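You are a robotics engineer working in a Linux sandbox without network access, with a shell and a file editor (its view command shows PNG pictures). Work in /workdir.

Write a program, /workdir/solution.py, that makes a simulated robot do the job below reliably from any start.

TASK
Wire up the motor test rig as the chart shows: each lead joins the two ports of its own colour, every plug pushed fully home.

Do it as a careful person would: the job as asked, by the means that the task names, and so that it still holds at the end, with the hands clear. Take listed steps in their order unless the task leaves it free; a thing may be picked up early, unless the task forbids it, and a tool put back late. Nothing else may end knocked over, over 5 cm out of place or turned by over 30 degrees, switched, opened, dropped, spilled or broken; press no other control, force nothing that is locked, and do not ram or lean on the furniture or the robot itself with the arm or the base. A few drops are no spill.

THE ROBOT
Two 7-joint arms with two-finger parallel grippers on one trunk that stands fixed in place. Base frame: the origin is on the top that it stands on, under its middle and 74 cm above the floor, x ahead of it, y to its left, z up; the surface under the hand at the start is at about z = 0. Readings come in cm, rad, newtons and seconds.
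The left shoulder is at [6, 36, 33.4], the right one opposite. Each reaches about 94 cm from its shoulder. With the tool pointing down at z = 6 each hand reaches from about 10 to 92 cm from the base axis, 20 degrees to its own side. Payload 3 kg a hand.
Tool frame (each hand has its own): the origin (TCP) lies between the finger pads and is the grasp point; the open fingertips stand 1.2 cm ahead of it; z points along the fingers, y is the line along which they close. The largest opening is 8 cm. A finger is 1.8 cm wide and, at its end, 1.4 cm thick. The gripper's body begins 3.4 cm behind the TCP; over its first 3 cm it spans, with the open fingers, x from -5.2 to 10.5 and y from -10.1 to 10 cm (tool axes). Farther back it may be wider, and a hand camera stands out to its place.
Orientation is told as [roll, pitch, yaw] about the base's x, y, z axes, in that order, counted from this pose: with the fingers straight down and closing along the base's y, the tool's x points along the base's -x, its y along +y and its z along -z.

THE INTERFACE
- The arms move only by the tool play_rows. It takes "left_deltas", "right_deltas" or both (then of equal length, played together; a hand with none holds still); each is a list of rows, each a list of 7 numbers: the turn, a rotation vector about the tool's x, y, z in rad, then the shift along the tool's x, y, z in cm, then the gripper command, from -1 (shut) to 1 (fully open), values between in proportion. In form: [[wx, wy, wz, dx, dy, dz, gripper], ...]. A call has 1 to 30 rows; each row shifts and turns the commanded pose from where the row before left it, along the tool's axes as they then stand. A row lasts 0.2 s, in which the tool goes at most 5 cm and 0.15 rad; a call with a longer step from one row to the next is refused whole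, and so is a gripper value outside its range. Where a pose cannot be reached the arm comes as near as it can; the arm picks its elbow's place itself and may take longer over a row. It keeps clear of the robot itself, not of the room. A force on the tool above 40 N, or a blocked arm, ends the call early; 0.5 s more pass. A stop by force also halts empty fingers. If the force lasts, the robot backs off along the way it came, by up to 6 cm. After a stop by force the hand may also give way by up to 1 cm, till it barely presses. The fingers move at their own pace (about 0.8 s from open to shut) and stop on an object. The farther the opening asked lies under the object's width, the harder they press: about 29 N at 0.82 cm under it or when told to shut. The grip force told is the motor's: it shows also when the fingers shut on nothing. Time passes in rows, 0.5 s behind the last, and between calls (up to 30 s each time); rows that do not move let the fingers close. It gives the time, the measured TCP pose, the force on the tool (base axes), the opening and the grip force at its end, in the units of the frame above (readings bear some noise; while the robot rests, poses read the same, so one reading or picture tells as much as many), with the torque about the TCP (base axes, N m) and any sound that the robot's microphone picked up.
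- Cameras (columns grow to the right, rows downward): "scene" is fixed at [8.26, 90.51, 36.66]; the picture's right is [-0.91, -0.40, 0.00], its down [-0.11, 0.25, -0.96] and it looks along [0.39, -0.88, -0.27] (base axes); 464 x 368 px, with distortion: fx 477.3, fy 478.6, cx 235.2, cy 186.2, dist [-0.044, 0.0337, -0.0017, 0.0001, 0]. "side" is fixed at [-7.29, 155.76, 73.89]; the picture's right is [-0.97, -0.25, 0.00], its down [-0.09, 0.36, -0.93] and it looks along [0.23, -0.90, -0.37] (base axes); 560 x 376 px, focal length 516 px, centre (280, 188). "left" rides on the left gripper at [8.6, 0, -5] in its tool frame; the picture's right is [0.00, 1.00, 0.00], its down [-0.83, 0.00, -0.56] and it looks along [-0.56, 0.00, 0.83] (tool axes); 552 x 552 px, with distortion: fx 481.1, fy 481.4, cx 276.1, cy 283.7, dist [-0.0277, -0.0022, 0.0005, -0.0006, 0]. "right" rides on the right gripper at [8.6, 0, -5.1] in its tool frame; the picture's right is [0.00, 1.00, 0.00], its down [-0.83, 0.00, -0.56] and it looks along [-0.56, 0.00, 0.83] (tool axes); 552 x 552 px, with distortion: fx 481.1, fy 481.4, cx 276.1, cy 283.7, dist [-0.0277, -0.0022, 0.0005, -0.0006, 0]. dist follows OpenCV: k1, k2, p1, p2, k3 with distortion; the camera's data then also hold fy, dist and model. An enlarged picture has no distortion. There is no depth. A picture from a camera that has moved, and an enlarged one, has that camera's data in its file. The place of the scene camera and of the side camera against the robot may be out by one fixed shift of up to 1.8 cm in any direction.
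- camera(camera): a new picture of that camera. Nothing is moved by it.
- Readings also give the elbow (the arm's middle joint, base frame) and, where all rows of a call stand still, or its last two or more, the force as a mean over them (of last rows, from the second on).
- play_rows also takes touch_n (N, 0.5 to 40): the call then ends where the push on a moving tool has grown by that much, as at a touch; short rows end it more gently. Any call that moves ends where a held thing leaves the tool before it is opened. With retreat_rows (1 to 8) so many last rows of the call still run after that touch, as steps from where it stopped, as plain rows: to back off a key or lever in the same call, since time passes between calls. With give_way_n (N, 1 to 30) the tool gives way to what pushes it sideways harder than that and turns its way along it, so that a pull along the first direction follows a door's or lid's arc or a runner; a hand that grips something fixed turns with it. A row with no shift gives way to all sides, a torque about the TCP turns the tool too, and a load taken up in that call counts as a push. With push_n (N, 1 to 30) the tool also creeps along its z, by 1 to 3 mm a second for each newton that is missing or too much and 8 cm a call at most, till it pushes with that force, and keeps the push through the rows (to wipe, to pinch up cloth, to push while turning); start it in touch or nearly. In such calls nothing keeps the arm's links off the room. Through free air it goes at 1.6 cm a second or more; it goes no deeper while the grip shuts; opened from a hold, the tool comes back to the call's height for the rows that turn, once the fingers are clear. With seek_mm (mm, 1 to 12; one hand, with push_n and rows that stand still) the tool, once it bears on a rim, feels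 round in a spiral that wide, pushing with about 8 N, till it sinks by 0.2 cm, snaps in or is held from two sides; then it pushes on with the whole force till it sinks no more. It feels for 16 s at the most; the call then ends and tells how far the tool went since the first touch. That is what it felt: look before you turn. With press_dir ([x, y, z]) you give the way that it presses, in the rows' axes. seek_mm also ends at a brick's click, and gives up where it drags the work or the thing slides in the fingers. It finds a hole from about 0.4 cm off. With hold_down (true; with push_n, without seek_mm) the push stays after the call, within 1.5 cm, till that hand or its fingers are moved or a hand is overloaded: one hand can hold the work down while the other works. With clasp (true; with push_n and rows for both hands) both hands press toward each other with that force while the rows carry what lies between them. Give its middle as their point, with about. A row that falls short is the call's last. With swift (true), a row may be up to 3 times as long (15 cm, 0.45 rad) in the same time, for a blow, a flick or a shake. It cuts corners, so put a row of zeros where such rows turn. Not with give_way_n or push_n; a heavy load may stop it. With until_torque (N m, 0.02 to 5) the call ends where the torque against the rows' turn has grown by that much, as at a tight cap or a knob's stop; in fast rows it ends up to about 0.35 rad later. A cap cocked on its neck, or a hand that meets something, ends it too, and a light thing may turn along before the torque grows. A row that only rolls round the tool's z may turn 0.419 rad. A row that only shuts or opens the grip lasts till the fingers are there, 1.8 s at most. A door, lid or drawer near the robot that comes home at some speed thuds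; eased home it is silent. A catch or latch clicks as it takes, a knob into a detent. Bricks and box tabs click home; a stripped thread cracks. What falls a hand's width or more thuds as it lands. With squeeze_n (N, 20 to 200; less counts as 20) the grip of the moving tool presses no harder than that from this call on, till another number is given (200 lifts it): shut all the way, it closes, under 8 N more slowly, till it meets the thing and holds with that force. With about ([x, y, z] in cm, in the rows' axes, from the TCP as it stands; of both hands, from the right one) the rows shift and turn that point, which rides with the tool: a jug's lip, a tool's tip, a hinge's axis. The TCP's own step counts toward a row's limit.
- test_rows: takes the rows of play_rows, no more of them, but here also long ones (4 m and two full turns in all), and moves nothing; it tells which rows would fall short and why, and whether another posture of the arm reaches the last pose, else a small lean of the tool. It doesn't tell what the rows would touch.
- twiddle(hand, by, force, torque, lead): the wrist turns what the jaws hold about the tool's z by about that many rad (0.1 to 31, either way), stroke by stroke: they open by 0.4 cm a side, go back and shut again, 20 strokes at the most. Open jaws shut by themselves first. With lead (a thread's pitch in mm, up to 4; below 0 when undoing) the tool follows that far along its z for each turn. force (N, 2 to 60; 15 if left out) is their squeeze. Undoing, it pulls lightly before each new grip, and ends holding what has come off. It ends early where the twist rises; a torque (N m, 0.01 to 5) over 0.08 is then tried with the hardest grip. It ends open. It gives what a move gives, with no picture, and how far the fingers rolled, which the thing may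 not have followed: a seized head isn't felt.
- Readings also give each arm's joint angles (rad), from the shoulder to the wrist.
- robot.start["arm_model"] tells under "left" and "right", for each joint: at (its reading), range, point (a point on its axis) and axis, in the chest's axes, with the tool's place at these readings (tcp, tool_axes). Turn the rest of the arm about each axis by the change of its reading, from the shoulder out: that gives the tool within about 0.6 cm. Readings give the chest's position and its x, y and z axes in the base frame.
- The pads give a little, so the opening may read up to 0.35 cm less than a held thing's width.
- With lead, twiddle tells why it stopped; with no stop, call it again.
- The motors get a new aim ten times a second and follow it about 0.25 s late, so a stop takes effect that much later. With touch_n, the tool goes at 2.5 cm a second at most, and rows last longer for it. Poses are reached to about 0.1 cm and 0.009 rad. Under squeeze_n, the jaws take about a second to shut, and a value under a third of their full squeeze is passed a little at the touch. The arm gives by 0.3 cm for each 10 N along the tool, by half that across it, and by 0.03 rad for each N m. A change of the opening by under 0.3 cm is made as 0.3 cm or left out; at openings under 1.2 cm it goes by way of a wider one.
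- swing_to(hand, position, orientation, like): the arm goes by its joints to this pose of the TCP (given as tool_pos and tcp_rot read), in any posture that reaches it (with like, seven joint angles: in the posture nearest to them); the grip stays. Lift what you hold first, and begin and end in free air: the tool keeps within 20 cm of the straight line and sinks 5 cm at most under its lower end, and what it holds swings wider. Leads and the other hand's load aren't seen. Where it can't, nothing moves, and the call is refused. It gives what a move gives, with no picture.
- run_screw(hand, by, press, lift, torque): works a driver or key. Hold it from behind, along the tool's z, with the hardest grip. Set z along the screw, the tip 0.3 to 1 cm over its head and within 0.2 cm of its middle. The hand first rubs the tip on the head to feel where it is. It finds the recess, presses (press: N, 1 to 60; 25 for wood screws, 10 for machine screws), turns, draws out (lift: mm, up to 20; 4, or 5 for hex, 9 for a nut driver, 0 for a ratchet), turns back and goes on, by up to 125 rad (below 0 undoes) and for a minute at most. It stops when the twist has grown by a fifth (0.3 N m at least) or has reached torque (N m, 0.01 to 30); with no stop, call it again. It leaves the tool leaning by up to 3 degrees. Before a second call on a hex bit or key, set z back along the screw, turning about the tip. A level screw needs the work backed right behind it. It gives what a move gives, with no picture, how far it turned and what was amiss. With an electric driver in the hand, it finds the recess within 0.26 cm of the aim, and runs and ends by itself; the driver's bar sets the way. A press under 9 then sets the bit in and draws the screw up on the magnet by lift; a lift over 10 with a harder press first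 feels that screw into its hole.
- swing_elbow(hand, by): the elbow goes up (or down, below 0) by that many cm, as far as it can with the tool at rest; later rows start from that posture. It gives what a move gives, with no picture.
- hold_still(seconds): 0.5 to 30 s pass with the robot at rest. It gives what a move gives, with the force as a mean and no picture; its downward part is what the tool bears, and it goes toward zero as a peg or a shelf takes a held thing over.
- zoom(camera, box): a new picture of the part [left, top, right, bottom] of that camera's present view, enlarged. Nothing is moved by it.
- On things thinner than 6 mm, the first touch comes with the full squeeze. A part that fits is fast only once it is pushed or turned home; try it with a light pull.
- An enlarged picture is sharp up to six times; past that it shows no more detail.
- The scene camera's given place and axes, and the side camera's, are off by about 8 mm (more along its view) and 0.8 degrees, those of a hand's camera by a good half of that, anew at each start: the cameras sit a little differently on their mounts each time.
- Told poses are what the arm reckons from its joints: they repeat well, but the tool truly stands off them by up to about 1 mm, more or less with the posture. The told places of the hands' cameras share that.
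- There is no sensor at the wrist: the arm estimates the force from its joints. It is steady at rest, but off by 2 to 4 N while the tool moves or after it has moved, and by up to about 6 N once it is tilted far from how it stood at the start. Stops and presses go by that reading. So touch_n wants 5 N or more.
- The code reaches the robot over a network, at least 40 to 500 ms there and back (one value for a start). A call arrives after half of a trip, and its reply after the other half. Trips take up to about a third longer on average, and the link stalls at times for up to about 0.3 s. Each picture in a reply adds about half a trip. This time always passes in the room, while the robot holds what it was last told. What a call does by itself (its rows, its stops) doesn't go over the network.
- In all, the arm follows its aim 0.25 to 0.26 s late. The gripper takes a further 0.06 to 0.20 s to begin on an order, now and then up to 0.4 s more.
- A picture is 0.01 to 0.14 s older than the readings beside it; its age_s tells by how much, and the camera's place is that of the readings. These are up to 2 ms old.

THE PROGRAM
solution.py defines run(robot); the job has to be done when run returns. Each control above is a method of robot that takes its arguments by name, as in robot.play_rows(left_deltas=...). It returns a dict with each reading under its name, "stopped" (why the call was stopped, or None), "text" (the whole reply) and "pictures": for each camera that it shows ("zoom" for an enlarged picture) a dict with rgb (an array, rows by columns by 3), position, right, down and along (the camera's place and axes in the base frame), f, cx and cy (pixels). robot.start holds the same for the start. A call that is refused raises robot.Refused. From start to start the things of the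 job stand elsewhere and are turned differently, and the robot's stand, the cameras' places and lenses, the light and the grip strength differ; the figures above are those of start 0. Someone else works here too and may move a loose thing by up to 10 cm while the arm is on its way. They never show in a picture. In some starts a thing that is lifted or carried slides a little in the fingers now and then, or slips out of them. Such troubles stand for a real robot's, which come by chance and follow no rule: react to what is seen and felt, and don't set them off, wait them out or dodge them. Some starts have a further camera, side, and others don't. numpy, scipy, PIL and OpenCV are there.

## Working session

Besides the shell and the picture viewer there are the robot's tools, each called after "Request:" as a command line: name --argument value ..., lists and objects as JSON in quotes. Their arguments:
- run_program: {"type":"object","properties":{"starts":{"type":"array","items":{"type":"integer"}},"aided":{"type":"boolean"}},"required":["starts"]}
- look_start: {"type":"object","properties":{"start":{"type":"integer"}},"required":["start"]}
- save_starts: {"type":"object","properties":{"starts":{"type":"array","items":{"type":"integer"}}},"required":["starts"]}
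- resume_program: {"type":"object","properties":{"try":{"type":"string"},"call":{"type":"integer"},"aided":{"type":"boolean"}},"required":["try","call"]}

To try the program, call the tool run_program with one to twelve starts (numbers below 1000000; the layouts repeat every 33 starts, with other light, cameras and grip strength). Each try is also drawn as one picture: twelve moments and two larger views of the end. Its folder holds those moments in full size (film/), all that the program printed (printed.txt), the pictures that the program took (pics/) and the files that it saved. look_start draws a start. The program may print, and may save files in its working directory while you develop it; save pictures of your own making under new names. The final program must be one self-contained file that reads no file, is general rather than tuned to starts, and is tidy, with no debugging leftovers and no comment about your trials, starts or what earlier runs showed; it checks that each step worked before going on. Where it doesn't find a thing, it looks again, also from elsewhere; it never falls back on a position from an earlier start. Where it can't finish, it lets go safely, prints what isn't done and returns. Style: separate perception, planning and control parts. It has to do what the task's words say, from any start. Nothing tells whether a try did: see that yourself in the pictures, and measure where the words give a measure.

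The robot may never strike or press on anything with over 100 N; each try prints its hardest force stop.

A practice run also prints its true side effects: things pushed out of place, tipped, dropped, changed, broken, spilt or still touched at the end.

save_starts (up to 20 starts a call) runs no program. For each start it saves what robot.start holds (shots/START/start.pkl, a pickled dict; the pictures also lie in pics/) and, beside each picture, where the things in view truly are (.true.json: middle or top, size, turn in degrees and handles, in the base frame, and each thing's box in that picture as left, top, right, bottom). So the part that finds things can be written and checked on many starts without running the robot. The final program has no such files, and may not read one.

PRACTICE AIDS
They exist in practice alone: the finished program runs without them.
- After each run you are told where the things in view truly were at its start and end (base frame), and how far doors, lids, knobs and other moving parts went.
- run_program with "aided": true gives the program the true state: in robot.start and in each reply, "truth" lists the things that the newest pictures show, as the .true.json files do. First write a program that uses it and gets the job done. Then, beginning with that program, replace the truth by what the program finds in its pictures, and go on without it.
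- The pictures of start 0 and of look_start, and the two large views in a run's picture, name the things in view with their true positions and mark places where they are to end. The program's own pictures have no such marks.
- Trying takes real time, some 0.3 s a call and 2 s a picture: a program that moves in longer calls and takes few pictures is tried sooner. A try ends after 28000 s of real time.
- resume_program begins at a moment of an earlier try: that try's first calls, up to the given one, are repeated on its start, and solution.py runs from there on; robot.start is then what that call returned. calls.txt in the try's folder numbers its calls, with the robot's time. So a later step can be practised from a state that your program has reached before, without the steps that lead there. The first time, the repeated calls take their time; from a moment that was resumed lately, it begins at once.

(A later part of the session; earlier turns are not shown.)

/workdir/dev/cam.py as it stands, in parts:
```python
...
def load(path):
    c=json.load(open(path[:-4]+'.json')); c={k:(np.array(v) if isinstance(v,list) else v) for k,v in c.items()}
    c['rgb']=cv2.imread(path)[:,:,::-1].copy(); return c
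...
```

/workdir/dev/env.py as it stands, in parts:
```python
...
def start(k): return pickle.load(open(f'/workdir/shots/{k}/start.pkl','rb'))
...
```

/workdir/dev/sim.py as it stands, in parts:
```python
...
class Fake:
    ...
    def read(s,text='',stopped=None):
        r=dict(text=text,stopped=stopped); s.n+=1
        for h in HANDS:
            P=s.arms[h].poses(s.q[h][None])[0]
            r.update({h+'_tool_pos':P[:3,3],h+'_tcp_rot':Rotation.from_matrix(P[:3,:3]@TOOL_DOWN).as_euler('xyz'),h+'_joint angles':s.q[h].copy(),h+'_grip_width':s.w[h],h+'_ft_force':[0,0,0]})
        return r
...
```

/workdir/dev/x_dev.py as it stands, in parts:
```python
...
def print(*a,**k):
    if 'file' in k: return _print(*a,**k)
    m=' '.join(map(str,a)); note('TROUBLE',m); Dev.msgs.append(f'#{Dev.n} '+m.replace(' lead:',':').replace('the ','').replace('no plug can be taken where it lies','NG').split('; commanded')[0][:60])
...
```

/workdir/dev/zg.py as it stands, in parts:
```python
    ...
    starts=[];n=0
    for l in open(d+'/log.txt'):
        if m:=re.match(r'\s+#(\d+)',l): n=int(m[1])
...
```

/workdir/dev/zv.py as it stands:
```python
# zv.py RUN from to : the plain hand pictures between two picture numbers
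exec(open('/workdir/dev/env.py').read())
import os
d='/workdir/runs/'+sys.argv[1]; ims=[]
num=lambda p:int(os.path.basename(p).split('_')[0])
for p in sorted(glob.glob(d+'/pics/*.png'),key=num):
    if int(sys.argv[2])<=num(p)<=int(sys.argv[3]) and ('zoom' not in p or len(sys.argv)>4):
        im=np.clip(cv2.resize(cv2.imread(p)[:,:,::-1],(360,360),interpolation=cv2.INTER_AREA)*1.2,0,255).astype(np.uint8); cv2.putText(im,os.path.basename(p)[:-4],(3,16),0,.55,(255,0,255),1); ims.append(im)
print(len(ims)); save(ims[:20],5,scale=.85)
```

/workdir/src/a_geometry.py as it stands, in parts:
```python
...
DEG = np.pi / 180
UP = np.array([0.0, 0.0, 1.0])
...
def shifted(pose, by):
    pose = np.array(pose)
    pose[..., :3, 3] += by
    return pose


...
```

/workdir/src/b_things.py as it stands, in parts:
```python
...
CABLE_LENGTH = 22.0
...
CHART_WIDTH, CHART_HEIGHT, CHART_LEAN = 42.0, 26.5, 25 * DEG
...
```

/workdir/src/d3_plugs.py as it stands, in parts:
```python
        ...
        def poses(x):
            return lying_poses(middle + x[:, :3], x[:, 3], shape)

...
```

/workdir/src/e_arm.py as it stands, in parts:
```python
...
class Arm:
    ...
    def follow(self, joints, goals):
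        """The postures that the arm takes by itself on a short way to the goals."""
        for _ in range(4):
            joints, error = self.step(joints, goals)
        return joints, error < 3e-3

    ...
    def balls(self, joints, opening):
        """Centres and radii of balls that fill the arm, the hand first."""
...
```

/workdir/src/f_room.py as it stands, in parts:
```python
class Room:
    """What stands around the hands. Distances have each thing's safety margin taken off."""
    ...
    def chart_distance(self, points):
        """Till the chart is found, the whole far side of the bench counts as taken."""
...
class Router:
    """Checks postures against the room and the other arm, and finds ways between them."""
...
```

View /workdir/dev/a.png

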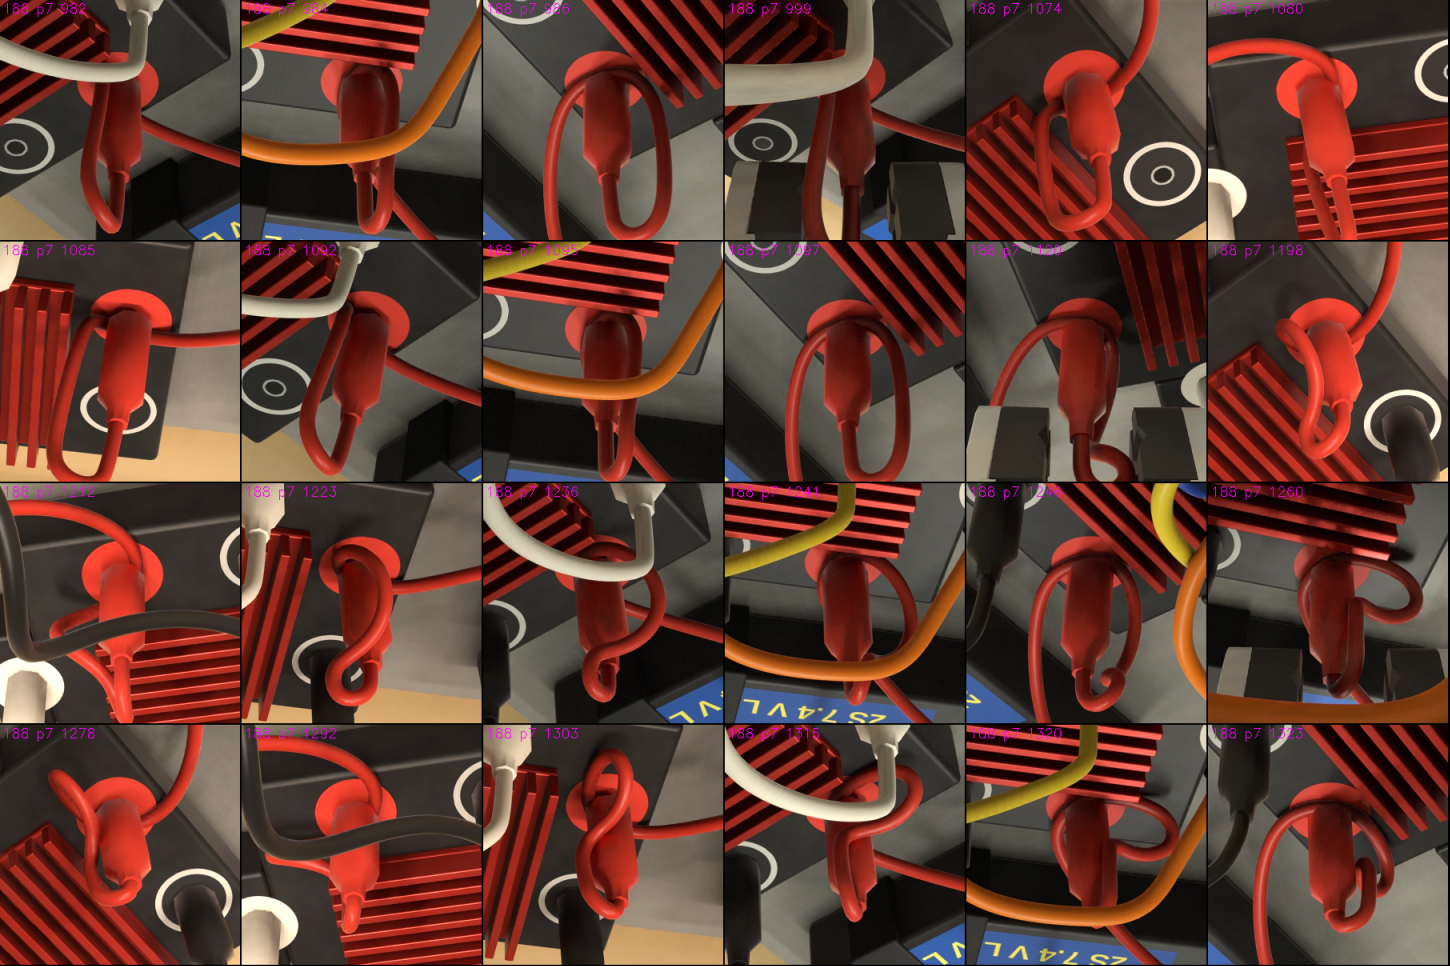

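```bash
cd /workdir; sed -n '966,996p' runs/101_start196/log.txt | cut -c1-200; grep -c "LEAD" runs/101*/log.txt | tr '\n' ' ' | sed 's/runs\/101_start//g; s/\/log.txt//g'; echo; for r in $(grep -l "LEAD left cut" runs/101*/log.txt); do echo $r; grep -m2 -B3 -A3 "REFUSED" $r/../log.txt 2>/dev/null || grep -m2 -B3 -A3 "REFUSED" $r | cut -c1-175; done 2>&1 | head -n 90
```

```text
   #726 t1227 play l [39.86  6.93  5.63] [ 0 -5 61] w 1.04 F [-4. -0. 25.] {'push_n': 25} [ 1.35  0.38 -0.55  2.53  0.33  0.33  1.58] [-0.02 -0.8  -0.01  2.5  -0.01  1.45 -1.6 ]  
   #727 t1230 play l [39.89  6.89  5.58] [ 0 -5 60] w 1.04 F [-3. -1. 26.] {'push_n': 25} [ 1.34  0.37 -0.53  2.53  0.32  0.33  1.58] [-0.02 -0.8  -0.01  2.5  -0.01  1.45 -1.6 ]  
> grip_anew left . cpu 74
   #728 t1232 play l [39.84  6.92  5.59] [ 0 -5 60] w 1.04 F [ 2. -2.  4.] {'push_n': 5, 'give_way_n': 2} [ 1.34  0.37 -0.53  2.54  0.32  0.32  1.58] [-0.02 -0.8  -0.01  2.5  -0.01  1.45 -1.6 ]  
   #729 t1234 play l [39.78  6.95  5.6 ] [-1 -5 60] w 1.04 F [ 7. -4.  2.]  [ 1.35  0.37 -0.53  2.54  0.32  0.31  1.59] [-0.02 -0.8  -0.01  2.5  -0.01  1.45 -1.6 ]  
   #730 t1235 play l [39.84  6.91  5.6 ] [ 1 -5 60] w 1.04 F [-5.  2.  7.]  [ 1.34  0.37 -0.54  2.53  0.32  0.34  1.58] [-0.02 -0.8  -0.01  2.5  -0.01  1.45 -1.6 ]  
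   #731 t1236 play l [39.81  6.94  5.6 ] [ 0 -5 60] w 1.04 F [ 1. -1.  8.]  [ 1.34  0.37 -0.53  2.54  0.32  0.32  1.58] [-0.02 -0.8  -0.01  2.5  -0.01  1.45 -1.6 ]  
   caught True
> regrip left . cpu 74
   #732 t1238 play l [39.8   6.93  5.6 ] [ 0 -5 60] w 1.7 F [ 0. -1.  2.]  [ 1.34  0.37 -0.53  2.54  0.32  0.33  1.58] [-0.02 -0.8  -0.01  2.5  -0.01  1.45 -1.6 ]  
   #733 t1239 play l [39.77  6.86  5.69] [ 0  0 60] w 1.7 F [-1. -1.  0.]  [ 1.21  0.34 -0.41  2.54  0.45  0.3   1.44] [-0.02 -0.8  -0.01  2.5  -0.01  1.45 -1.6 ]  
   #734 t1240 play l [39.78  6.87  5.7 ] [ 0  0 60] w 1.04 F [-1. -1.  0.]  [ 1.21  0.34 -0.41  2.54  0.45  0.3   1.44] [-0.02 -0.8  -0.01  2.5  -0.01  1.45 -1.6 ]  
> twist_home left cpu 74
   #735 t1242 play l [39.81  6.87  5.66] [-1  0 60] w 1.04 F [-2. -1. 24.] {'push_n': 24, 'give_way_n': 2} [ 1.2   0.34 -0.4   2.54  0.46  0.3   1.43] [-0.02 -0.8  -0.01  2.5  -0.01  1.45 -1.6 ]  
   #736 t1246 play l [39.81  6.91  5.62] [-1  0 61] w 1.04 F [-2.  1. 24.] {'push_n': 25} [ 1.18  0.34 -0.39  2.55  0.45  0.29  1.44] [-0.02 -0.8  -0.01  2.5  -0.01  1.45 -1.6 ]  
   #737 t1249 play l [39.81  6.88  5.57] [ 0  0 61] w 1.04 F [ 1.  2. 24.] {'push_n': 25} [ 1.18  0.34 -0.39  2.54  0.43  0.3   1.46] [-0.02 -0.8  -0.01  2.5  -0.01  1.45 -1.6 ]  
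   #738 t1251 play l [39.78  6.9   5.58] [-1  0 60] w 1.04 F [ 2. -1.  4.] {'push_n': 5, 'give_way_n': 2} [ 1.18  0.34 -0.38  2.55  0.42  0.29  1.46] [-0.02 -0.8  -0.01  2.5  -0.01  1.45 -1.6 ]  
   #739 t1252 play l [39.73  6.9   9.33] [ 1  0 60] w 1.04 F [ 0. -1.  0.]  [ 1.25  0.23 -0.49  2.56  0.29  0.4   1.55] [-0.02 -0.8  -0.01  2.5  -0.01  1.45 -1.6 ]  
> measure_hold left . . cpu 74
   #740 zoom {'camera': 'left', 'box': [172, 288, 386, 502]}
   fit 62 hold black tip [ 0.05 -0.04  4.08] tilt [ 1. -0.] abs 0 moved [ 0.01 -0.02 -0.22] [ 0.01 -0.01] roll 0 fit 0.77
   #741 zoom {'camera': 'left', 'box': [191, 210, 354, 373]}
   disc [-0.01  0.06  0.  ]
   #742 t1255 play l [42.3   5.26 10.34] [ 0 -1 60] w 1.04 F [ 0. -0. -1.]  [ 1.25  0.26 -0.5   2.47  0.25  0.45  1.58] [-0.02 -0.8  -0.01  2.5  -0.01  1.45 -1.6 ] the force on the tool passed its lim
TROUBLE black lead: the left hand did not get there (stopped in row 8 (left hand): the force on the tool passed its limit at 64 N (the readings are from after the stop); the commanded pose is now the 
   SNAP recover
   #743 camera {'camera': 'left'}
   #744 camera {'camera': 'right'}
   #745 zoom {'camera': 'scene', 'box': [71, 154, 211, 294]}
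> recover cpu 74
> set_down right cpu 74
185:1 186:6 187:0 188:0 189:17 190:0 191:1 192:1 193:3 194:4 195:1 196:1 
runs/101_start185/log.txt
> lay_down left white>9 . cpu 42
   #431 t937 swin l [18.88  4.24 28.22] [-25  25 -49] w 1.04 F [-0.  0.  1.]  [-0.05 -0.57  0.9   2.53  0.78  1.6  -0.33] [-0.02 -0.8  -0.01  2.5  -0.01  1.44 -1.6 ]  
   #432 t939 swin l [15.13 -2.45 23.94] [-30  23 -79] w 1.04 F [ 1. -0.  1.]  [-0.35 -0.31  1.44  2.33  0.65  1.5  -0.53] [-0.02 -0.8  -0.01  2.5  -0.01  1.44 -1.6 ]  
   #433 swing_to REFUSED it found no way there; nothing moved [-0.8   0.19  2.    2.35  0.23  1.28 -0.12]
   #434 t942 play l [15.17 -2.1  22.49] [-28  28 -78] w 1.04 F [ 0. -1.  1.]  [-0.49 -0.29  1.6   2.32  0.61  1.5  -0.48] [-0.02 -0.8  -0.01  2.5  -0.01  1.44 -1.6 ]  
   LEAD left cut elbow [ 1.53 24.27 63.55] goal [13.26 32.75 65.06]
   #435 t943 swin l [13.33 -4.78 22.72] [-27  18 -89] w 1.04 F [ 1. -1.  0.]  [-0.32 -0.02  1.55  2.34  0.39  1.28 -0.44] [-0.02 -0.8  -0.01  2.5  -0.01  1.44 -1.6 ]  
runs/101_start186/log.txt
   #637 t1214 play l [22.4  14.87 13.45] [-8 12 99] w 0.99 F [1. 2. 0.]  [-0.22 -0.28  0.81  2.92 -2.09 -0.3  -1.81] [-0.02 -0.8  -0.01  2.5  -0.01  1.44 -1.59]  
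> hand_over left black>11 cpu 64
> meet left black>11 . . cpu 64
   #638 swing_to REFUSED it found no way there; nothing moved [-0.12 -0.31  0.49  2.85 -0.89  0.18 -2.27]
   #639 t1218 play l [27.95 13.03 14.85] [-14  18 108] w 0.98 F [ 0.  2. -1.]  [-0.16 -0.26  0.72  2.88 -1.96 -0.19 -1.78] [-0.02 -0.8  -0.01  2.5  -0.01  1.44 -1.59]  
   #640 t1220 play l [33.48 13.05 16.61] [-18  22 120] w 0.99 F [ 1.  2. -1.]  [-0.38 -0.33  0.89  2.83 -1.79 -0.15 -1.74] [-0.02 -0.8  -0.01  2.5  -0.01  1.44 -1.59]  
   #641 t1222 play l [38.39 14.58 18.29] [-19  24 133] w 0.98 F [ 0.  2. -0.]  [-0.81 -0.57  1.23  2.72 -1.79 -0.35 -1.49] [-0.02 -0.8  -0.01  2.5  -0.01  1.44 -1.59]  
   LEAD left cut elbow [ 1.53 19.97 61.48] goal [ 3.88 31.81 65.71]
   #642 swing_to REFUSED it found no way there; nothing moved [-0.29 -0.63  1.17  2.9  -1.06  0.24 -1.75]
   #643 t1226 play l [38.7  12.34 18.49] [-28  29 132] w 0.98 F [ 1.  2. -1.]  [-0.69 -0.64  1.26  2.73 -1.7  -0.2  -1.39] [-0.02 -0.8  -0.01  2.5  -0.01  1.44 -1.59]  
   #644 t1228 play l [37.9  11.68 18.94] [-35  32 134] w 0.98 F [ 0.  1. -1.]  [-0.72 -1.06  1.39  2.65 -1.84 -0.41 -0.92] [-0.02 -0.8  -0.01  2.5  -0.01  1.44 -1.59]  
   LEAD left cut elbow [-8.91 12.3  50.19] goal [-7.19 24.16 60.82]
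runs/101_start189/log.txt
   #617 t1150 play l [18.38 13.75  9.08] [ -8   0 -30] w 1.01 F [ 1.  1. -0.]  [-0.22  0.36  1.4   2.76  2.33 -0.34 -1.72] [-0.02 -0.8  -0.01  2.5  -0.01  1.44 -1.6 ]  
> hand_over left red>7 cpu 62
> meet left red>7 . . cpu 63
   #618 swing_to REFUSED it found no way there; nothing moved [ 0.03 -0.04  1.13  2.72  1.5   0.   -0.86]
   #619 t1155 play l [22.88 11.25  9.33] [ -8  -8 -28] w 1.01 F [-0. -0.  2.]  [-0.1   0.23  1.27  2.73  2.23 -0.23 -1.62] [-0.02 -0.8  -0.01  2.5  -0.01  1.44 -1.6 ]  
   #620 t1157 play l [26.61  8.37 10.74] [-10 -14 -27] w 1.01 F [-0. -0.  1.]  [ 0.02  0.16  1.13  2.69  2.12 -0.17 -1.53] [-0.02 -0.8  -0.01  2.5  -0.01  1.44 -1.6 ]  
   #621 t1158 play l [29.43  5.28 13.07] [-12 -18 -27] w 1.01 F [-0.  2. -0.]  [-0.05  0.14  1.17  2.62  2.1  -0.17 -1.54] [-0.02 -0.8  -0.01  2.5  -0.01  1.44 -1.6 ]  
   #622 t1160 play l [31.05  2.27 15.83] [-14 -21 -28] w 1.01 F [-1.  1.  0.]  [-0.23  0.2   1.36  2.53  2.12 -0.23 -1.64] [-0.02 -0.8  -0.01  2.5  -0.01  1.44 -1.6 ]  
   LEAD left done elbow [15.58 29.97 64.03] goal [ 7.96 28.49 65.12]
   #623 swing_to REFUSED it found no way there; nothing moved [-1.25  0.3   1.91  2.8   0.97  0.24 -0.62]
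   #624 t1163 play l [34.26  3.41 15.59] [-19 -22 -23] w 1.01 F [-1.  1. -0.]  [-0.36  0.24  1.34  2.49  2.26 -0.15 -1.86] [-0.02 -0.8  -0.01  2.5  -0.01  1.44 -1.6 ]  
   #625 t1165 play l [36.21  4.74 15.4 ] [-25 -19 -20] w 1.01 F [-2.  0. -1.]  [-0.56  0.43  1.44  2.47  2.21 -0.2  -1.93] [-0.02 -0.8  -0.01  2.5  -0.01  1.44 -1.6 ]  
   #626 t1167 play l [36.89  5.98 15.38] [-28 -16 -18] w 1.01 F [-2. -1. -1.]  [-0.66  0.6   1.49  2.45  2.19 -0.28 -1.98] [-0.02 -0.8  -0.01  2.5  -0.01  1.44 -1.6 ]  
runs/101_start193/log.txt
   #590 t1100 play l [25.32  8.5   9.21] [  0 -10 -75] w 1.03 F [ 1.  1. -1.]  [-0.01  0.36  1.16  2.62  2.09 -0.35 -2.34] [-0.02 -0.8  -0.01  2.5  -0.01  1.44 -1.59]  
> hand_over left white>8 cpu 55
> meet left white>8 . . cpu 55
   #591 swing_to REFUSED it found no way there; nothing moved [-0.69 -0.29  1.54  2.77  0.81  0.65 -1.61]
   #592 t1103 play l [29.2   5.5  11.15] [  3 -20 -78] w 1.03 F [-2. -2. -1.]  [-0.07  0.25  1.16  2.62  2.   -0.18 -2.36] [-0.02 -0.8  -0.01  2.5  -0.01  1.44 -1.59]  
   #593 t1105 play l [31.74  3.64 12.94] [  4 -25 -85] w 1.03 F [-1. -1.  1.]  [-0.31  0.31  1.35  2.58  1.92 -0.16 -2.46] [-0.02 -0.8  -0.01  2.5  -0.01  1.44 -1.59]  
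   #594 t1106 play l [32.69  3.14 13.98] [  4 -26 -90] w 1.03 F [ 1.  0. -0.]  [-0.43  0.55  1.46  2.51  1.94 -0.35 -2.7 ] [-0.02 -0.8  -0.01  2.5  -0.01  1.44 -1.59]  
   LEAD left cut elbow [25.24 35.82 59.78] goal [ 4.46 24.07 63.76]
   #595 swing_to REFUSED it found no way there; nothing moved [ 0.01 -0.01  0.66  2.69  1.15  0.61 -2.67]
   #596 t1109 play l [35.09  3.25 11.42] [  10  -28 -104] w 1.03 F [ 0. -3. -2.]  [-0.33  0.43  1.25  2.54  1.76 -0.12 -2.74] [-0.02 -0.8  -0.01  2.5  -0.01  1.44 -1.59]  
   #597 t1111 play l [36.31  4.4  10.96] [  14  -28 -117] w 1.03 F [ 0. -2.  0.]  [-0.42  0.39  1.25  2.62  1.39  0.02 -2.64] [-0.02 -0.8  -0.01  2.5  -0.01  1.44 -1.59]  
   #598 t1112 play l [36.26  5.88 11.98] [  14  -29 -127] w 1.03 F [ 0. -2. -1.]  [-0.51  0.23  1.26  2.67  1.21  0.28 -2.61] [-0.02 -0.8  -0.01  2.5  -0.01  1.44 -1.59]  
runs/101_start194/log.txt
   #482 t846 play l [25.81 29.6   9.25] [ 0  0 50] w 0.24 F [ 0. -0. -0.]  [ 1.27  0.13 -1.11  2.8  -2.74 -0.3  -2.49] [-0.02 -0.8  -0.01  2.5  -0.01  1.45 -1.59]  
> set_down left cpu 58
   #483 t848 play l [25.83 29.68 12.19] [ 0  0 50] w 0.24 F [ 0. -1.  0.]  [ 2.1   0.13 -1.91  2.8  -2.82 -0.41 -2.39] [-0.02 -0.8  -0.01  2.5  -0.01  1.45 -1.59]  
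   #484 swing_to REFUSED it found no way there; nothing moved [ 2.74  0.75 -2.    2.88 -1.56 -0.21 -2.01]
   #485 t854 play l [26.98 26.62 12.25] [-4 -3 59] w 0.24 F [ 2. -0. -0.]  [ 2.17  0.25 -1.9   2.81 -2.56 -0.38 -2.38] [-0.02 -0.8  -0.01  2.5  -0.01  1.45 -1.59]  
   #486 t856 play l [28.16 23.41 12.67] [-11  -5  69] w 0.24 F [ 1.  0. -1.]  [ 2.33  0.34 -1.96  2.83 -2.4  -0.34 -2.27] [-0.02 -0.8  -0.01  2.5  -0.01  1.45 -1.59]  
   #487 t858 play l [29.69 20.44 13.23] [-18  -4  77] w 0.24 F [ 1. -1.  1.]  [ 2.42  0.41 -1.95  2.82 -2.25 -0.29 -2.14] [-0.02 -0.8  -0.01  2.5  -0.01  1.45 -1.59]  
--
   #489 t861 play l [32.27 13.92 16.32] [-34   4  94] w 0.24 F [ 2. -1. -2.]  [ 2.63  0.61 -1.96  2.81 -1.97 -0.21 -1.85] [-0.02 -0.8  -0.01  2.5  -0.01  1.45 -1.59]  
   #490 t863 play l [33.13 10.72 18.79] [-40  13  99] w 0.24 F [ 2. -1.  0.]  [ 2.73  0.7  -1.98  2.8  -1.85 -0.17 -1.72] [-0.02 -0.8  -0.01  2.5  -0.01  1.45 -1.59]  
   LEAD left done elbow [-7.43 21.99 59.67] goal [-8.58 21.74 58.92]
   #491 swing_to REFUSED it found no way there; nothing moved [ 1.96 -0.19 -1.5   2.71 -1.17  0.84 -2.61]
   #492 t864 play l [37.19 12.56 16.29] [-41  10 105] w 0.24 F [ 1.  0. -0.]  [ 2.46  0.66 -1.77  2.72 -1.87 -0.11 -1.68] [-0.02 -0.8  -0.01  2.5  -0.01  1.44 -1.59]  
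   #493 t866 play l [39.96 15.23 14.51] [-41   6 112] w 0.24 F [ 0. -2.  0.]  [ 2.22  0.96 -1.62  2.64 -1.78 -0.35 -1.6 ] [-0.02 -0.8  -0.01  2.5  -0.01  1.45 -1.59]  
   LEAD left cut elbow [-3.05 10.52 51.71] goal [15.61 37.79 64.58]
```

```bash
cd /workdir; python3 dev/zv.py 101_start196 780 800 z; sed -n '1705,1792p' runs/101_start188/log.txt | grep "port 7"; grep -h "joint [0-9]" runs/101*/log.txt | awk '{print $2":"$4}' | tr -d '[' | tr '\n' ' '
```

```text
3
   port 7 [0.2  1.5  0.13] [np.float64(0.2)]
   port 7 [ 0.25 -0.4   0.01] [np.float64(0.2)]
   port 7 [0.04 1.5  0.19] [np.float64(0.2)]
   port 7 [0.11 1.4  0.03] [np.float64(0.2)]
   port 7 [0.04 1.1  0.13] [np.float64(0.2)]
   port 7 [0.25 1.5  0.22] [np.float64(0.2)]
11:-0.08 3:-0.02 6:-0.06 8:-0.01 8:0. 7:0.17 7:0.22 0:-0.03 7:0.3 7:0.07 6:-0.07 6:-0.02 8:0.01 6:-0.04 8:0. 8:0. 8:-0.01 4:-0. 9:0.1 3:0.02 0:-0.03 4:0.01 6:-0.07 4:-0.01 8:-0.01 6:-0.05 
```

View /workdir/dev/a.png

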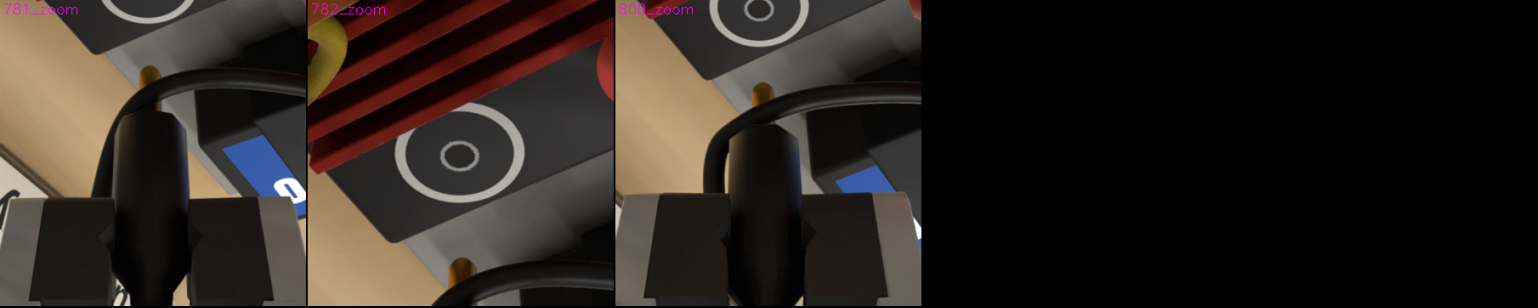

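```bash
cd /workdir; cat > dev/t_196.py <<'E'
exec(open('/workdir/dev/env.py').read())
S=pickle.load(open('runs/101_start196/snaps.pkl','rb')); s=pickle.loads(S[max(k for k in S if k<742)]); room=Room(); vars(room).update(s['room'])
print(room.chart[:3,3],np.arctan2(room.chart[1,0],room.chart[0,0])/DEG,CHART_HEIGHT,CHART_LEAN/DEG,CABLE_LENGTH)
P=Router(start(31),room); arm=P.arms['left']; j=np.array([[1.25,0.26,-0.5,2.47,0.25,0.45,1.58]])
pose=arm.poses(j)[0]
for dz in (0,-.6,-1.2,-3):
    q,_=arm.follow(j,shifted(pose,dz*UP)); c,r=arm.balls(q,1.04); d=room.chart_distance(c[0])+1-r; o=np.argsort(d)[:4]; print(dz,[(i,c[0][i],round(d[i],2)) for i in o],len(r))
E
python3 dev/t_196.py | cut -c1-330; python3 dev/zv.py 101_start196 800 804 z; grep -n "CHART" src/b_things.py
```

```text
[48.4  2.8  0. ] 0.0 26.5 25.0 22.0
0 [(np.int64(12), array([50.94,  1.08, 14.82]), np.float64(3.16)), (np.int64(23), array([49.68, -1.08, 14.78]), np.float64(4.29)), (np.int64(34), array([48.37,  1.09, 17.78]), np.float64(4.44)), (np.int64(13), array([49.32,  2.03, 14.8 ]), np.float64(4.62))] 65
-0.6 [(np.int64(12), array([50.94,  1.08, 14.22]), np.float64(2.9)), (np.int64(23), array([49.68, -1.08, 14.18]), np.float64(4.03)), (np.int64(34), array([48.37,  1.09, 17.18]), np.float64(4.19)), (np.int64(13), array([49.32,  2.03, 14.2 ]), np.float64(4.37))] 65
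-1.2 [(np.int64(12), array([50.94,  1.08, 13.62]), np.float64(2.65)), (np.int64(23), array([49.68, -1.08, 13.58]), np.float64(3.78)), (np.int64(34), array([48.37,  1.09, 16.58]), np.float64(3.93)), (np.int64(13), array([49.32,  2.03, 13.6 ]), np.float64(4.11))] 65
-3 [(np.int64(12), array([50.94,  1.08, 11.82]), np.float64(1.89)), (np.int64(23), array([49.68, -1.08, 11.78]), np.float64(3.02)), (np.int64(34), array([48.37,  1.09, 14.78]), np.float64(3.17)), (np.int64(13), array([49.32,  2.03, 11.8 ]), np.float64(3.35))] 65
4
31:CHART_WIDTH, CHART_HEIGHT, CHART_LEAN = 42.0, 26.5, 25 * DEG
```

View /workdir/dev/a.png

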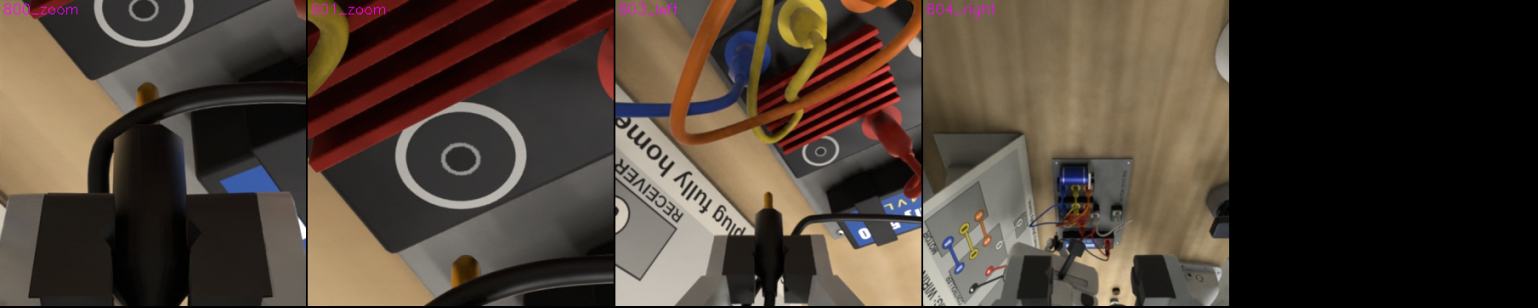

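```bash
cd /workdir; cat > dev/t_ref.py <<'E'
import re,glob,numpy as np
np.set_printoptions(precision=2,suppress=True,linewidth=170)
S=[]
for f in sorted(glob.glob('runs/101*/log.txt')):
    J=None; L=open(f).read().splitlines()
    for i,l in enumerate(L):
        if not l.lstrip().startswith('#'): continue
        A=[a for a in (np.fromstring(m,sep=' ') for m in re.findall(r'\[([-\d. ]+)\]',l)) if len(a)==7]
        if 'REFUSED' in l:
            h=int(L[i+1].split()[3]=='r'); S.append((f[14:17],h,J[h],A[0],0))
        elif len(A)==2:
            if ' swin ' in l and J is not None: h=int(l.split()[3]=='r'); S.append((f[14:17],h,J[h],A[h],1))
            J=A
a=np.array([s[2] for s in S]); b=np.array([s[3] for s in S]); ok=np.array([s[4] for s in S]); E=[-1,-.3,-.15,0,.15,.3,4]
print(len(S),(ok==0).sum())
for lo,hi in zip(E,E[1:]):
    print(f'{lo:5}',' '.join(f'{((ok==0)&m).sum():3}/{m.sum():<4}' for l2,h2 in zip(E,E[1:]) for m in [(a[:,5]>=lo)&(a[:,5]<hi)&(b[:,5]>=l2)&(b[:,5]<h2)]))
for s in S:
    if not s[4]: print('REF',s[0],s[1],s[2],s[3])
for s in S:
    if s[4] and s[2][5]<-.1 and s[3][5]>0: print('ok ',s[0],s[1],s[2],s[3])
E
python3 dev/t_ref.py 2>/dev/null | head -n 90
```

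```text
3774 35
   -1   0/0      1/1      0/2      1/2      4/4     10/11  
 -0.3   0/0      0/4      0/0      0/0      2/2      8/9   
-0.15   0/1      0/1      0/0      0/2      0/0      2/6   
    0   0/1      0/2      0/1      0/6      1/7      1/12  
 0.15   0/0      0/2      0/1      0/11     0/16     0/39  
  0.3   0/0      0/3      0/4      1/32     0/74     4/3518
REF 185 0 [-0.35 -0.31  1.44  2.33  0.65  1.5  -0.53] [-0.8   0.19  2.    2.35  0.23  1.28 -0.12]
REF 186 0 [-0.22 -0.28  0.81  2.92 -2.09 -0.3  -1.81] [-0.12 -0.31  0.49  2.85 -0.89  0.18 -2.27]
REF 186 0 [-0.81 -0.57  1.23  2.72 -1.79 -0.35 -1.49] [-0.29 -0.63  1.17  2.9  -1.06  0.24 -1.75]
REF 186 0 [-0.55 -1.05  1.4   2.79 -1.83 -0.05 -0.96] [-0.52 -1.22  1.62  2.87 -1.66  0.36 -0.77]
REF 186 0 [-0.55 -1.16  1.49  2.81 -1.79  0.06 -0.85] [-0.51 -1.09  1.49  2.86 -1.67  0.23 -0.76]
REF 186 0 [-0.55 -1.19  1.49  2.81 -1.76  0.04 -0.83] [-0.5  -1.22  1.66  2.89 -1.18  0.38 -1.06]
REF 186 0 [-0.61 -0.55  0.83  2.81 -1.45 -0.18 -1.42] [-0.   -0.49  0.41  2.81 -0.2   0.58 -2.21]
REF 189 0 [-0.22  0.36  1.4   2.76  2.33 -0.34 -1.72] [ 0.03 -0.04  1.13  2.72  1.5   0.   -0.86]
REF 189 0 [-0.23  0.2   1.36  2.53  2.12 -0.23 -1.64] [-1.25  0.3   1.91  2.8   0.97  0.24 -0.62]
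REF 189 0 [-0.66  0.6   1.49  2.45  2.19 -0.28 -1.98] [ 0.02 -0.01  0.32  2.75  0.89  0.86 -1.63]
REF 189 0 [-0.59  0.61  1.25  2.5   1.84 -0.09 -2.08] [ 0.18 -0.01  0.26  2.71  0.72  0.92 -1.28]
REF 189 0 [-0.69  0.95  1.31  2.46  1.69 -0.32 -2.24] [-0.32  0.11  0.9   2.73  1.17  0.44 -1.54]
REF 189 0 [-0.7   1.    1.31  2.44  1.81 -0.39 -2.5 ] [-0.42  0.22  1.01  2.72  1.16  0.32 -1.6 ]
REF 189 0 [-0.66  0.87  1.27  2.47  1.78 -0.28 -2.49] [-0.3  -0.03  0.8   2.79  1.25  0.78 -1.87]
REF 189 0 [-0.74  0.98  1.29  2.48  1.79 -0.3  -2.7 ] [-0.43  0.03  0.93  2.77  1.17  0.7  -1.76]
REF 189 0 [-0.79  1.08  1.33  2.48  1.77 -0.35 -2.79] [-0.38  0.05  0.92  2.75  1.    0.65 -1.66]
REF 189 0 [-0.78  1.12  1.32  2.44  1.79 -0.38 -2.89] [-0.5   0.09  1.03  2.76  1.17  0.57 -1.95]
REF 189 0 [-0.75  0.97  1.29  2.48  1.78 -0.24 -2.89] [-0.46  0.13  0.97  2.74  1.23  0.6  -2.07]
REF 189 0 [-0.82  1.16  1.35  2.46  1.77 -0.41 -3.04] [-0.46  0.09  0.99  2.74  1.07  0.62 -1.96]
REF 189 0 [-0.78  1.08  1.32  2.46  1.75 -0.32 -3.05] [-0.45  0.28  1.04  2.7   1.06  0.31 -2.03]
REF 189 0 [-0.72  1.02  1.29  2.46  1.72 -0.31 -3.  ] [-0.41  0.25  1.02  2.7   1.19  0.31 -2.14]
REF 189 0 [-0.69  0.98  1.29  2.46  1.75 -0.32 -3.05] [-0.4   0.22  1.06  2.72  1.27  0.26 -2.21]
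REF 189 0 [-0.64  0.83  1.26  2.5   1.76 -0.25 -3.  ] [-0.53  0.12  0.89  2.71  0.78  0.86 -1.99]
REF 189 0 [ 0.3   0.24 -0.09  2.59 -2.41 -0.37 -2.13] [ 1.01 -0.35 -0.99  2.81 -1.37  0.16 -1.85]
REF 191 1 [ 1.1   0.02  0.02  2.5  -0.55  0.52  0.75] [ 1.02 -0.07  0.08  2.53 -0.44  0.66  0.69]
REF 192 0 [-0.34 -0.29  1.17  2.48  0.74  1.68 -0.43] [-0.97  0.36  1.88  2.51  0.36  1.38  0.01]
REF 193 0 [-0.01  0.36  1.16  2.62  2.09 -0.35 -2.34] [-0.69 -0.29  1.54  2.77  0.81  0.65 -1.61]
REF 193 0 [-0.43  0.55  1.46  2.51  1.94 -0.35 -2.7 ] [ 0.01 -0.01  0.66  2.69  1.15  0.61 -2.67]
REF 193 0 [ 1.41 -0.34 -0.94  2.79  1.23  0.68 -0.17] [ 2.37 -0.16 -1.55  2.78  0.8   0.01  0.9 ]
REF 194 0 [ 2.1   0.13 -1.91  2.8  -2.82 -0.41 -2.39] [ 2.74  0.75 -2.    2.88 -1.56 -0.21 -2.01]
REF 194 0 [ 2.73  0.7  -1.98  2.8  -1.85 -0.17 -1.72] [ 1.96 -0.19 -1.5   2.71 -1.17  0.84 -2.61]
REF 194 0 [ 2.22  0.96 -1.62  2.64 -1.78 -0.35 -1.6 ] [ 2.39  0.14 -1.62  2.68 -1.37  0.45 -2.26]
REF 194 0 [ 2.26  0.87 -1.59  2.58 -1.76 -0.24 -1.61] [ 2.45  0.41 -1.51  2.61 -1.1   0.55 -1.6 ]
REF 195 1 [ 0.64 -0.33  0.21  2.65 -2.04 -0.37 -0.43] [ 0.65 -0.36  0.2   2.66 -1.55  0.25 -0.58]
REF 196 0 [ 0.17  0.07  0.71  2.93 -1.62  0.31  0.09] [ 0.03  0.07  0.83  2.92 -1.34  0.35  0.2 ]
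ok  187 1 [-0.01  1.06  0.89  2.13 -0.71 -0.26 -2.93] [ 0.09  0.62  0.8   2.19 -0.43  0.35 -2.94]
ok  191 0 [ 0.56  0.2  -0.03  2.63  1.78 -0.12  0.16] [ 0.58  0.2  -0.13  2.71  1.16  0.06  1.  ]
ok  193 1 [ 0.13  1.09  0.91  2.06 -0.49 -0.31 -2.91] [ 0.18  0.29  0.79  2.37 -0.43  0.47 -3.25]
ok  194 1 [-0.01  0.93  0.92  2.26 -0.41 -0.34 -2.98] [ 0.41  0.46  0.49  2.27 -0.53  0.13 -2.61]
```

```bash
cd /workdir; for r in 189 193 194 186; do echo == $r; python3 - $r <<'E'
import sys,re
L=open(f'runs/101_start{sys.argv[1]}/log.txt').read().splitlines()
I=[i for i,l in enumerate(L) if 'LEAD' in l]
for i in I:
    n=next(k for k in range(i+1,len(L)) if L[k].lstrip().startswith('#'))
    if 'REFUSED' not in L[n]:
        for k in (i-1,*range(i+1,n+2)): print(re.sub(r'\[[^]]*\] *(left hand.*|right hand.*)?$','',re.sub(r' w [\d.]+ F \[[^]]*\]','',L[k]))[:130])
        print()
E
done; sed -n '/def picks/,/def insertions/p' src/g_plans.py | head -n 90
```

```text
== 189
   #670 t1224 play l [32.96 16.16 10.64] [-29 -32 -88]  [-0.68  0.15  1.03  2.71  0.74  0.85 -1.96] 
   #671 t1226 swin l [31.79 17.85 11.69] [-40 -11 -86]  [-0.36  0.12  0.75  2.62  0.41  1.05 -1.49] 
   #672 t1227 play r [ 36.99 -36.99  44.01] [ 0  0 90]  [-0.36  0.12  0.75  2.62  0.41  1.05 -1.49] 

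   #728 t1332 play l [45.58 24.65 20.54] [   8   27 -179]  [ 0.47 -0.24 -0.42  2.88 -0.96 -0.02 -2.16] 
   #729 t1334 swin l [38.57 26.76 22.8 ] [ -19    2 -125]  [ 0.43 -0.3  -0.09  2.64 -0.16  1.12 -1.74] 
   #730 t1336 swin l [31.56 28.84 24.45] [-61 -16 -76]  [ 0.09 -0.05 -0.1   2.48  0.34  1.75 -1.63] 

== 193
   #599 t1114 play l [35.05  7.83 13.58] [  13  -30 -137]  [-0.62 -0.03  1.28  2.69  1.16  0.62 -2.68] 
   #600 t1117 swin l [36.54 10.61 13.39] [  -2  -29 -156]  [ 0.41  0.1   0.15  2.5   0.47  0.93 -2.54] 
   #601 t1118 play r [ 37.03 -36.99  43.97] [ 0  0 90]  [ 0.4   0.1   0.15  2.5   0.47  0.93 -2.54] 

   #834 t1535 play l [37.42  6.72 14.3 ] [-19  12  49]  [ 1.53  0.01 -0.67  2.71  1.18  0.16  0.62] 
   #835 t1537 swin l [36.15  6.54 10.46] [ 0 -4 60]  [ 1.57  0.16 -0.75  2.65  0.12  0.4   1.76] 
> push_pin_home left red>7 . 0 cpu 80

== 194
   #500 t876 play l [40.02  5.8  17.67] [-44  34 141]  [ 2.48  0.55 -1.52  2.63 -0.95  0.45 -1.69] 
   #501 t879 swin l [ 31.14 -12.49  21.51] [  11   37 -111]  [ 1.8   0.41 -0.59  1.94 -0.36  1.25 -0.6 ] 
   #502 t881 swin l [ 28.22 -23.41  26.65] [  0   0 -60]  [ 1.2   0.32  0.02  1.81 -0.01  1.01  0.17] 

== 186
   #644 t1228 play l [37.9  11.68 18.94] [-35  32 134]  [-0.72 -1.06  1.39  2.65 -1.84 -0.41 -0.92] 
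   #645 t1231 swin l [38.75 15.13 19.73] [-56  35 121]  [-0.55 -1.05  1.4   2.79 -1.83 -0.05 -0.96] 
   #646 swing_to REFUSED it found no way there; nothing moved 

   #654 t1242 play l [40.07 16.61 20.35] [-68  41 117]  [-0.55 -1.19  1.49  2.81 -1.76  0.04 -0.83] 
   #655 t1245 swin l [40.45 16.92 20.51] [-58  41 121]  [-0.54 -0.86  1.35  2.81 -2.02  0.18 -0.78] 
   #656 t1246 swin l [43.46 21.23 22.76] [-10  38 167]  [-0.76 -0.6   0.98  2.76 -1.72 -0.26 -1.18] 

   #664 t1259 play l [43.46 24.22 25.76] [  -4   20 -158]  [ 0.18 -0.46  0.21  2.81 -0.36  0.61 -2.09] 
   #665 t1261 swin l [41.2  25.53 26.73] [  16  -19 -151]  [ 0.09 -0.41  0.03  2.68  0.51  1.03 -2.77] 
   #666 t1262 play r [ 36.98 -36.99  44.  ] [ 0  0 90]  [ 0.09 -0.41  0.03  2.68  0.51  1.04 -2.77] 

    def picks(self, shape, plug):
        """The grasps by the plug's front end that leave room for the other hand, the best first."""
        grasps = []
        for flip, lean in itertools.product((0, np.pi), np.arange(-12, 19, 6) * DEG):
            options = []
            for bank in np.array((0, -8, 8, -16, 16)) * DEG:
                pose = self.front_grasp(shape, plug, flip, lean, bank)
                if pose is not None:
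                    bite = FINGERTIP - apply(inverse(pose) @ plug, -(shape.pin + FRONT_GRIP / 2) * UP)[2]
                    options.append((12 * max(0.3 - bite, 0) + 3 * (abs(lean) + abs(bank)), (flip, lean, bank), pose))
            for cost, way, pose in ranked(options)[:2]:
                gaps = hand_links(inverse(pose) @ plug, inline_hold(shape, GRIP_DEPTHS[0]))[1]
                if gaps.max() > 0.7:
                    grasps.append((cost + np.mean(gaps < 0.8), way, pose))
        return self.reachable(grasps, PICK_OPENING)

    def on_lead(self, shape, plug):
        """(place, yaw) of spots anywhere on a loose lead, of which this may be a plug."""
        return [(place + self.room.floor_height(place) * UP, yaw) for place, yaw in self.floor.strands(shape.colour)
                if plug is None or length(place - shape.centre(plug)) < 15]

    @staticmethod
    def at_plug(shape, plug):
        """(place, yaw) of spots on and just behind a plug."""
        return [(place, np.arctan2(plug[1, 2], plug[0, 2]))
                for place in shape.points(plug, *np.arange(shape.pin + 0.7, shape.end + 2, 0.7))]

    def pinches(self, spots):
        """The grasps of a lead at these spots, the best first.

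        Jaws that come in askew turn the lead as they shut; jaws that lean take it with their lower corners."""
        grasps = []
        for (place, yaw), flip, skew, lean in itertools.product(spots, (0, np.pi), np.arange(-45, 46, 15) * DEG,
                                                                np.array((0, 15, -15, 30, -30)) * DEG):
            pose = tool_pose(place, yaw + flip + skew, lean) @ make_pose((0.6 * np.sign(lean), 0, 0))
            pose = self.lowered(pose, PINCH_OPENING, (1.6, -0.05 if lean else 0.1), 0.02)
            if pose is not None:
                cramped = max(8 - self.room.distance(backed(pose, 8)[:3, 3]), 0)
                grasps.append((2 * abs(skew) + 5 * abs(lean) + 0.2 * cramped, None, pose))
        return self.reachable(grasps, PINCH_OPENING, 3)

    def useful_picks(self, errand, plug, curl):
        """The grasps from which the plug can be brought to its port, the best first."""
        picks, tried = [], set()
        takers = {hand: self.takers_grip(other(hand), errand) for hand in HANDS}
        for pick in self.picks(errand.shape, plug):
            if (pick.hand, pick.way[0]) not in tried and takers[pick.hand]:
                tried.add((pick.hand, pick.way[0]))
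                load = Load(errand.shape, inverse(pick.pose) @ plug, errand.anchor, curl @ pick.pose[:3, :3])
                share, _, joints = self.lift(pick.hand, pick.hover, pick.pose, load)
                for meeting in self.meetings(pick.hand, joints, load, errand, *takers[pick.hand], tries=30)[:1]:
                    picks.append(pick._replace(cost=pick.cost + 6 * (1 - share) + meeting.cost))
        return ranked(picks)

    # --- plugging in -------------------------------------------------------------------------------

    def errand(self, shape, port, anchor_port):
        """The cable should keep off the open ports, and tend to where the lead's other plug is to be."""
        place, anchor = self.room.port(port), None if anchor_port is None else self.room.port(anchor_port)
        roots = np.array([place] if anchor is None else [place, (place + anchor) / 2])
        cables = (roots[:, None, None] + np.arange(2, 8)[:, None, None] * BEARINGS).reshape(-1, len(BEARINGS), 3)
        curls = sum(np.maximum(1 - length((cables - self.room.port(index))[..., :2]).min(0) / 3, 0)
                    for index in range(PORT_COUNT) if index != port and index not in self.room.seated)
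        if anchor is not None:
            curls = curls + np.maximum(BEARINGS @ unit(place - anchor), 0)
            return Errand(shape, port, anchor_port, anchor, None, dict.fromkeys(HANDS, curls))
        costs, starts = self.layings(shape, port), place + LAYING_WAY[0][0] * BEARINGS
        layings = {hand: costs + 1.5 * self.crampedness(hand, starts, 5) for hand in HANDS}
        curls = {hand: curls + [laying_costs(layings[hand], curl).min() for curl in BEARINGS] for hand in HANDS}
        return Errand(shape, port, None, None, layings, curls)

    def insertions(self, hand, errand, hold, rolls, near=None, curl=None, play=-0.15):
```

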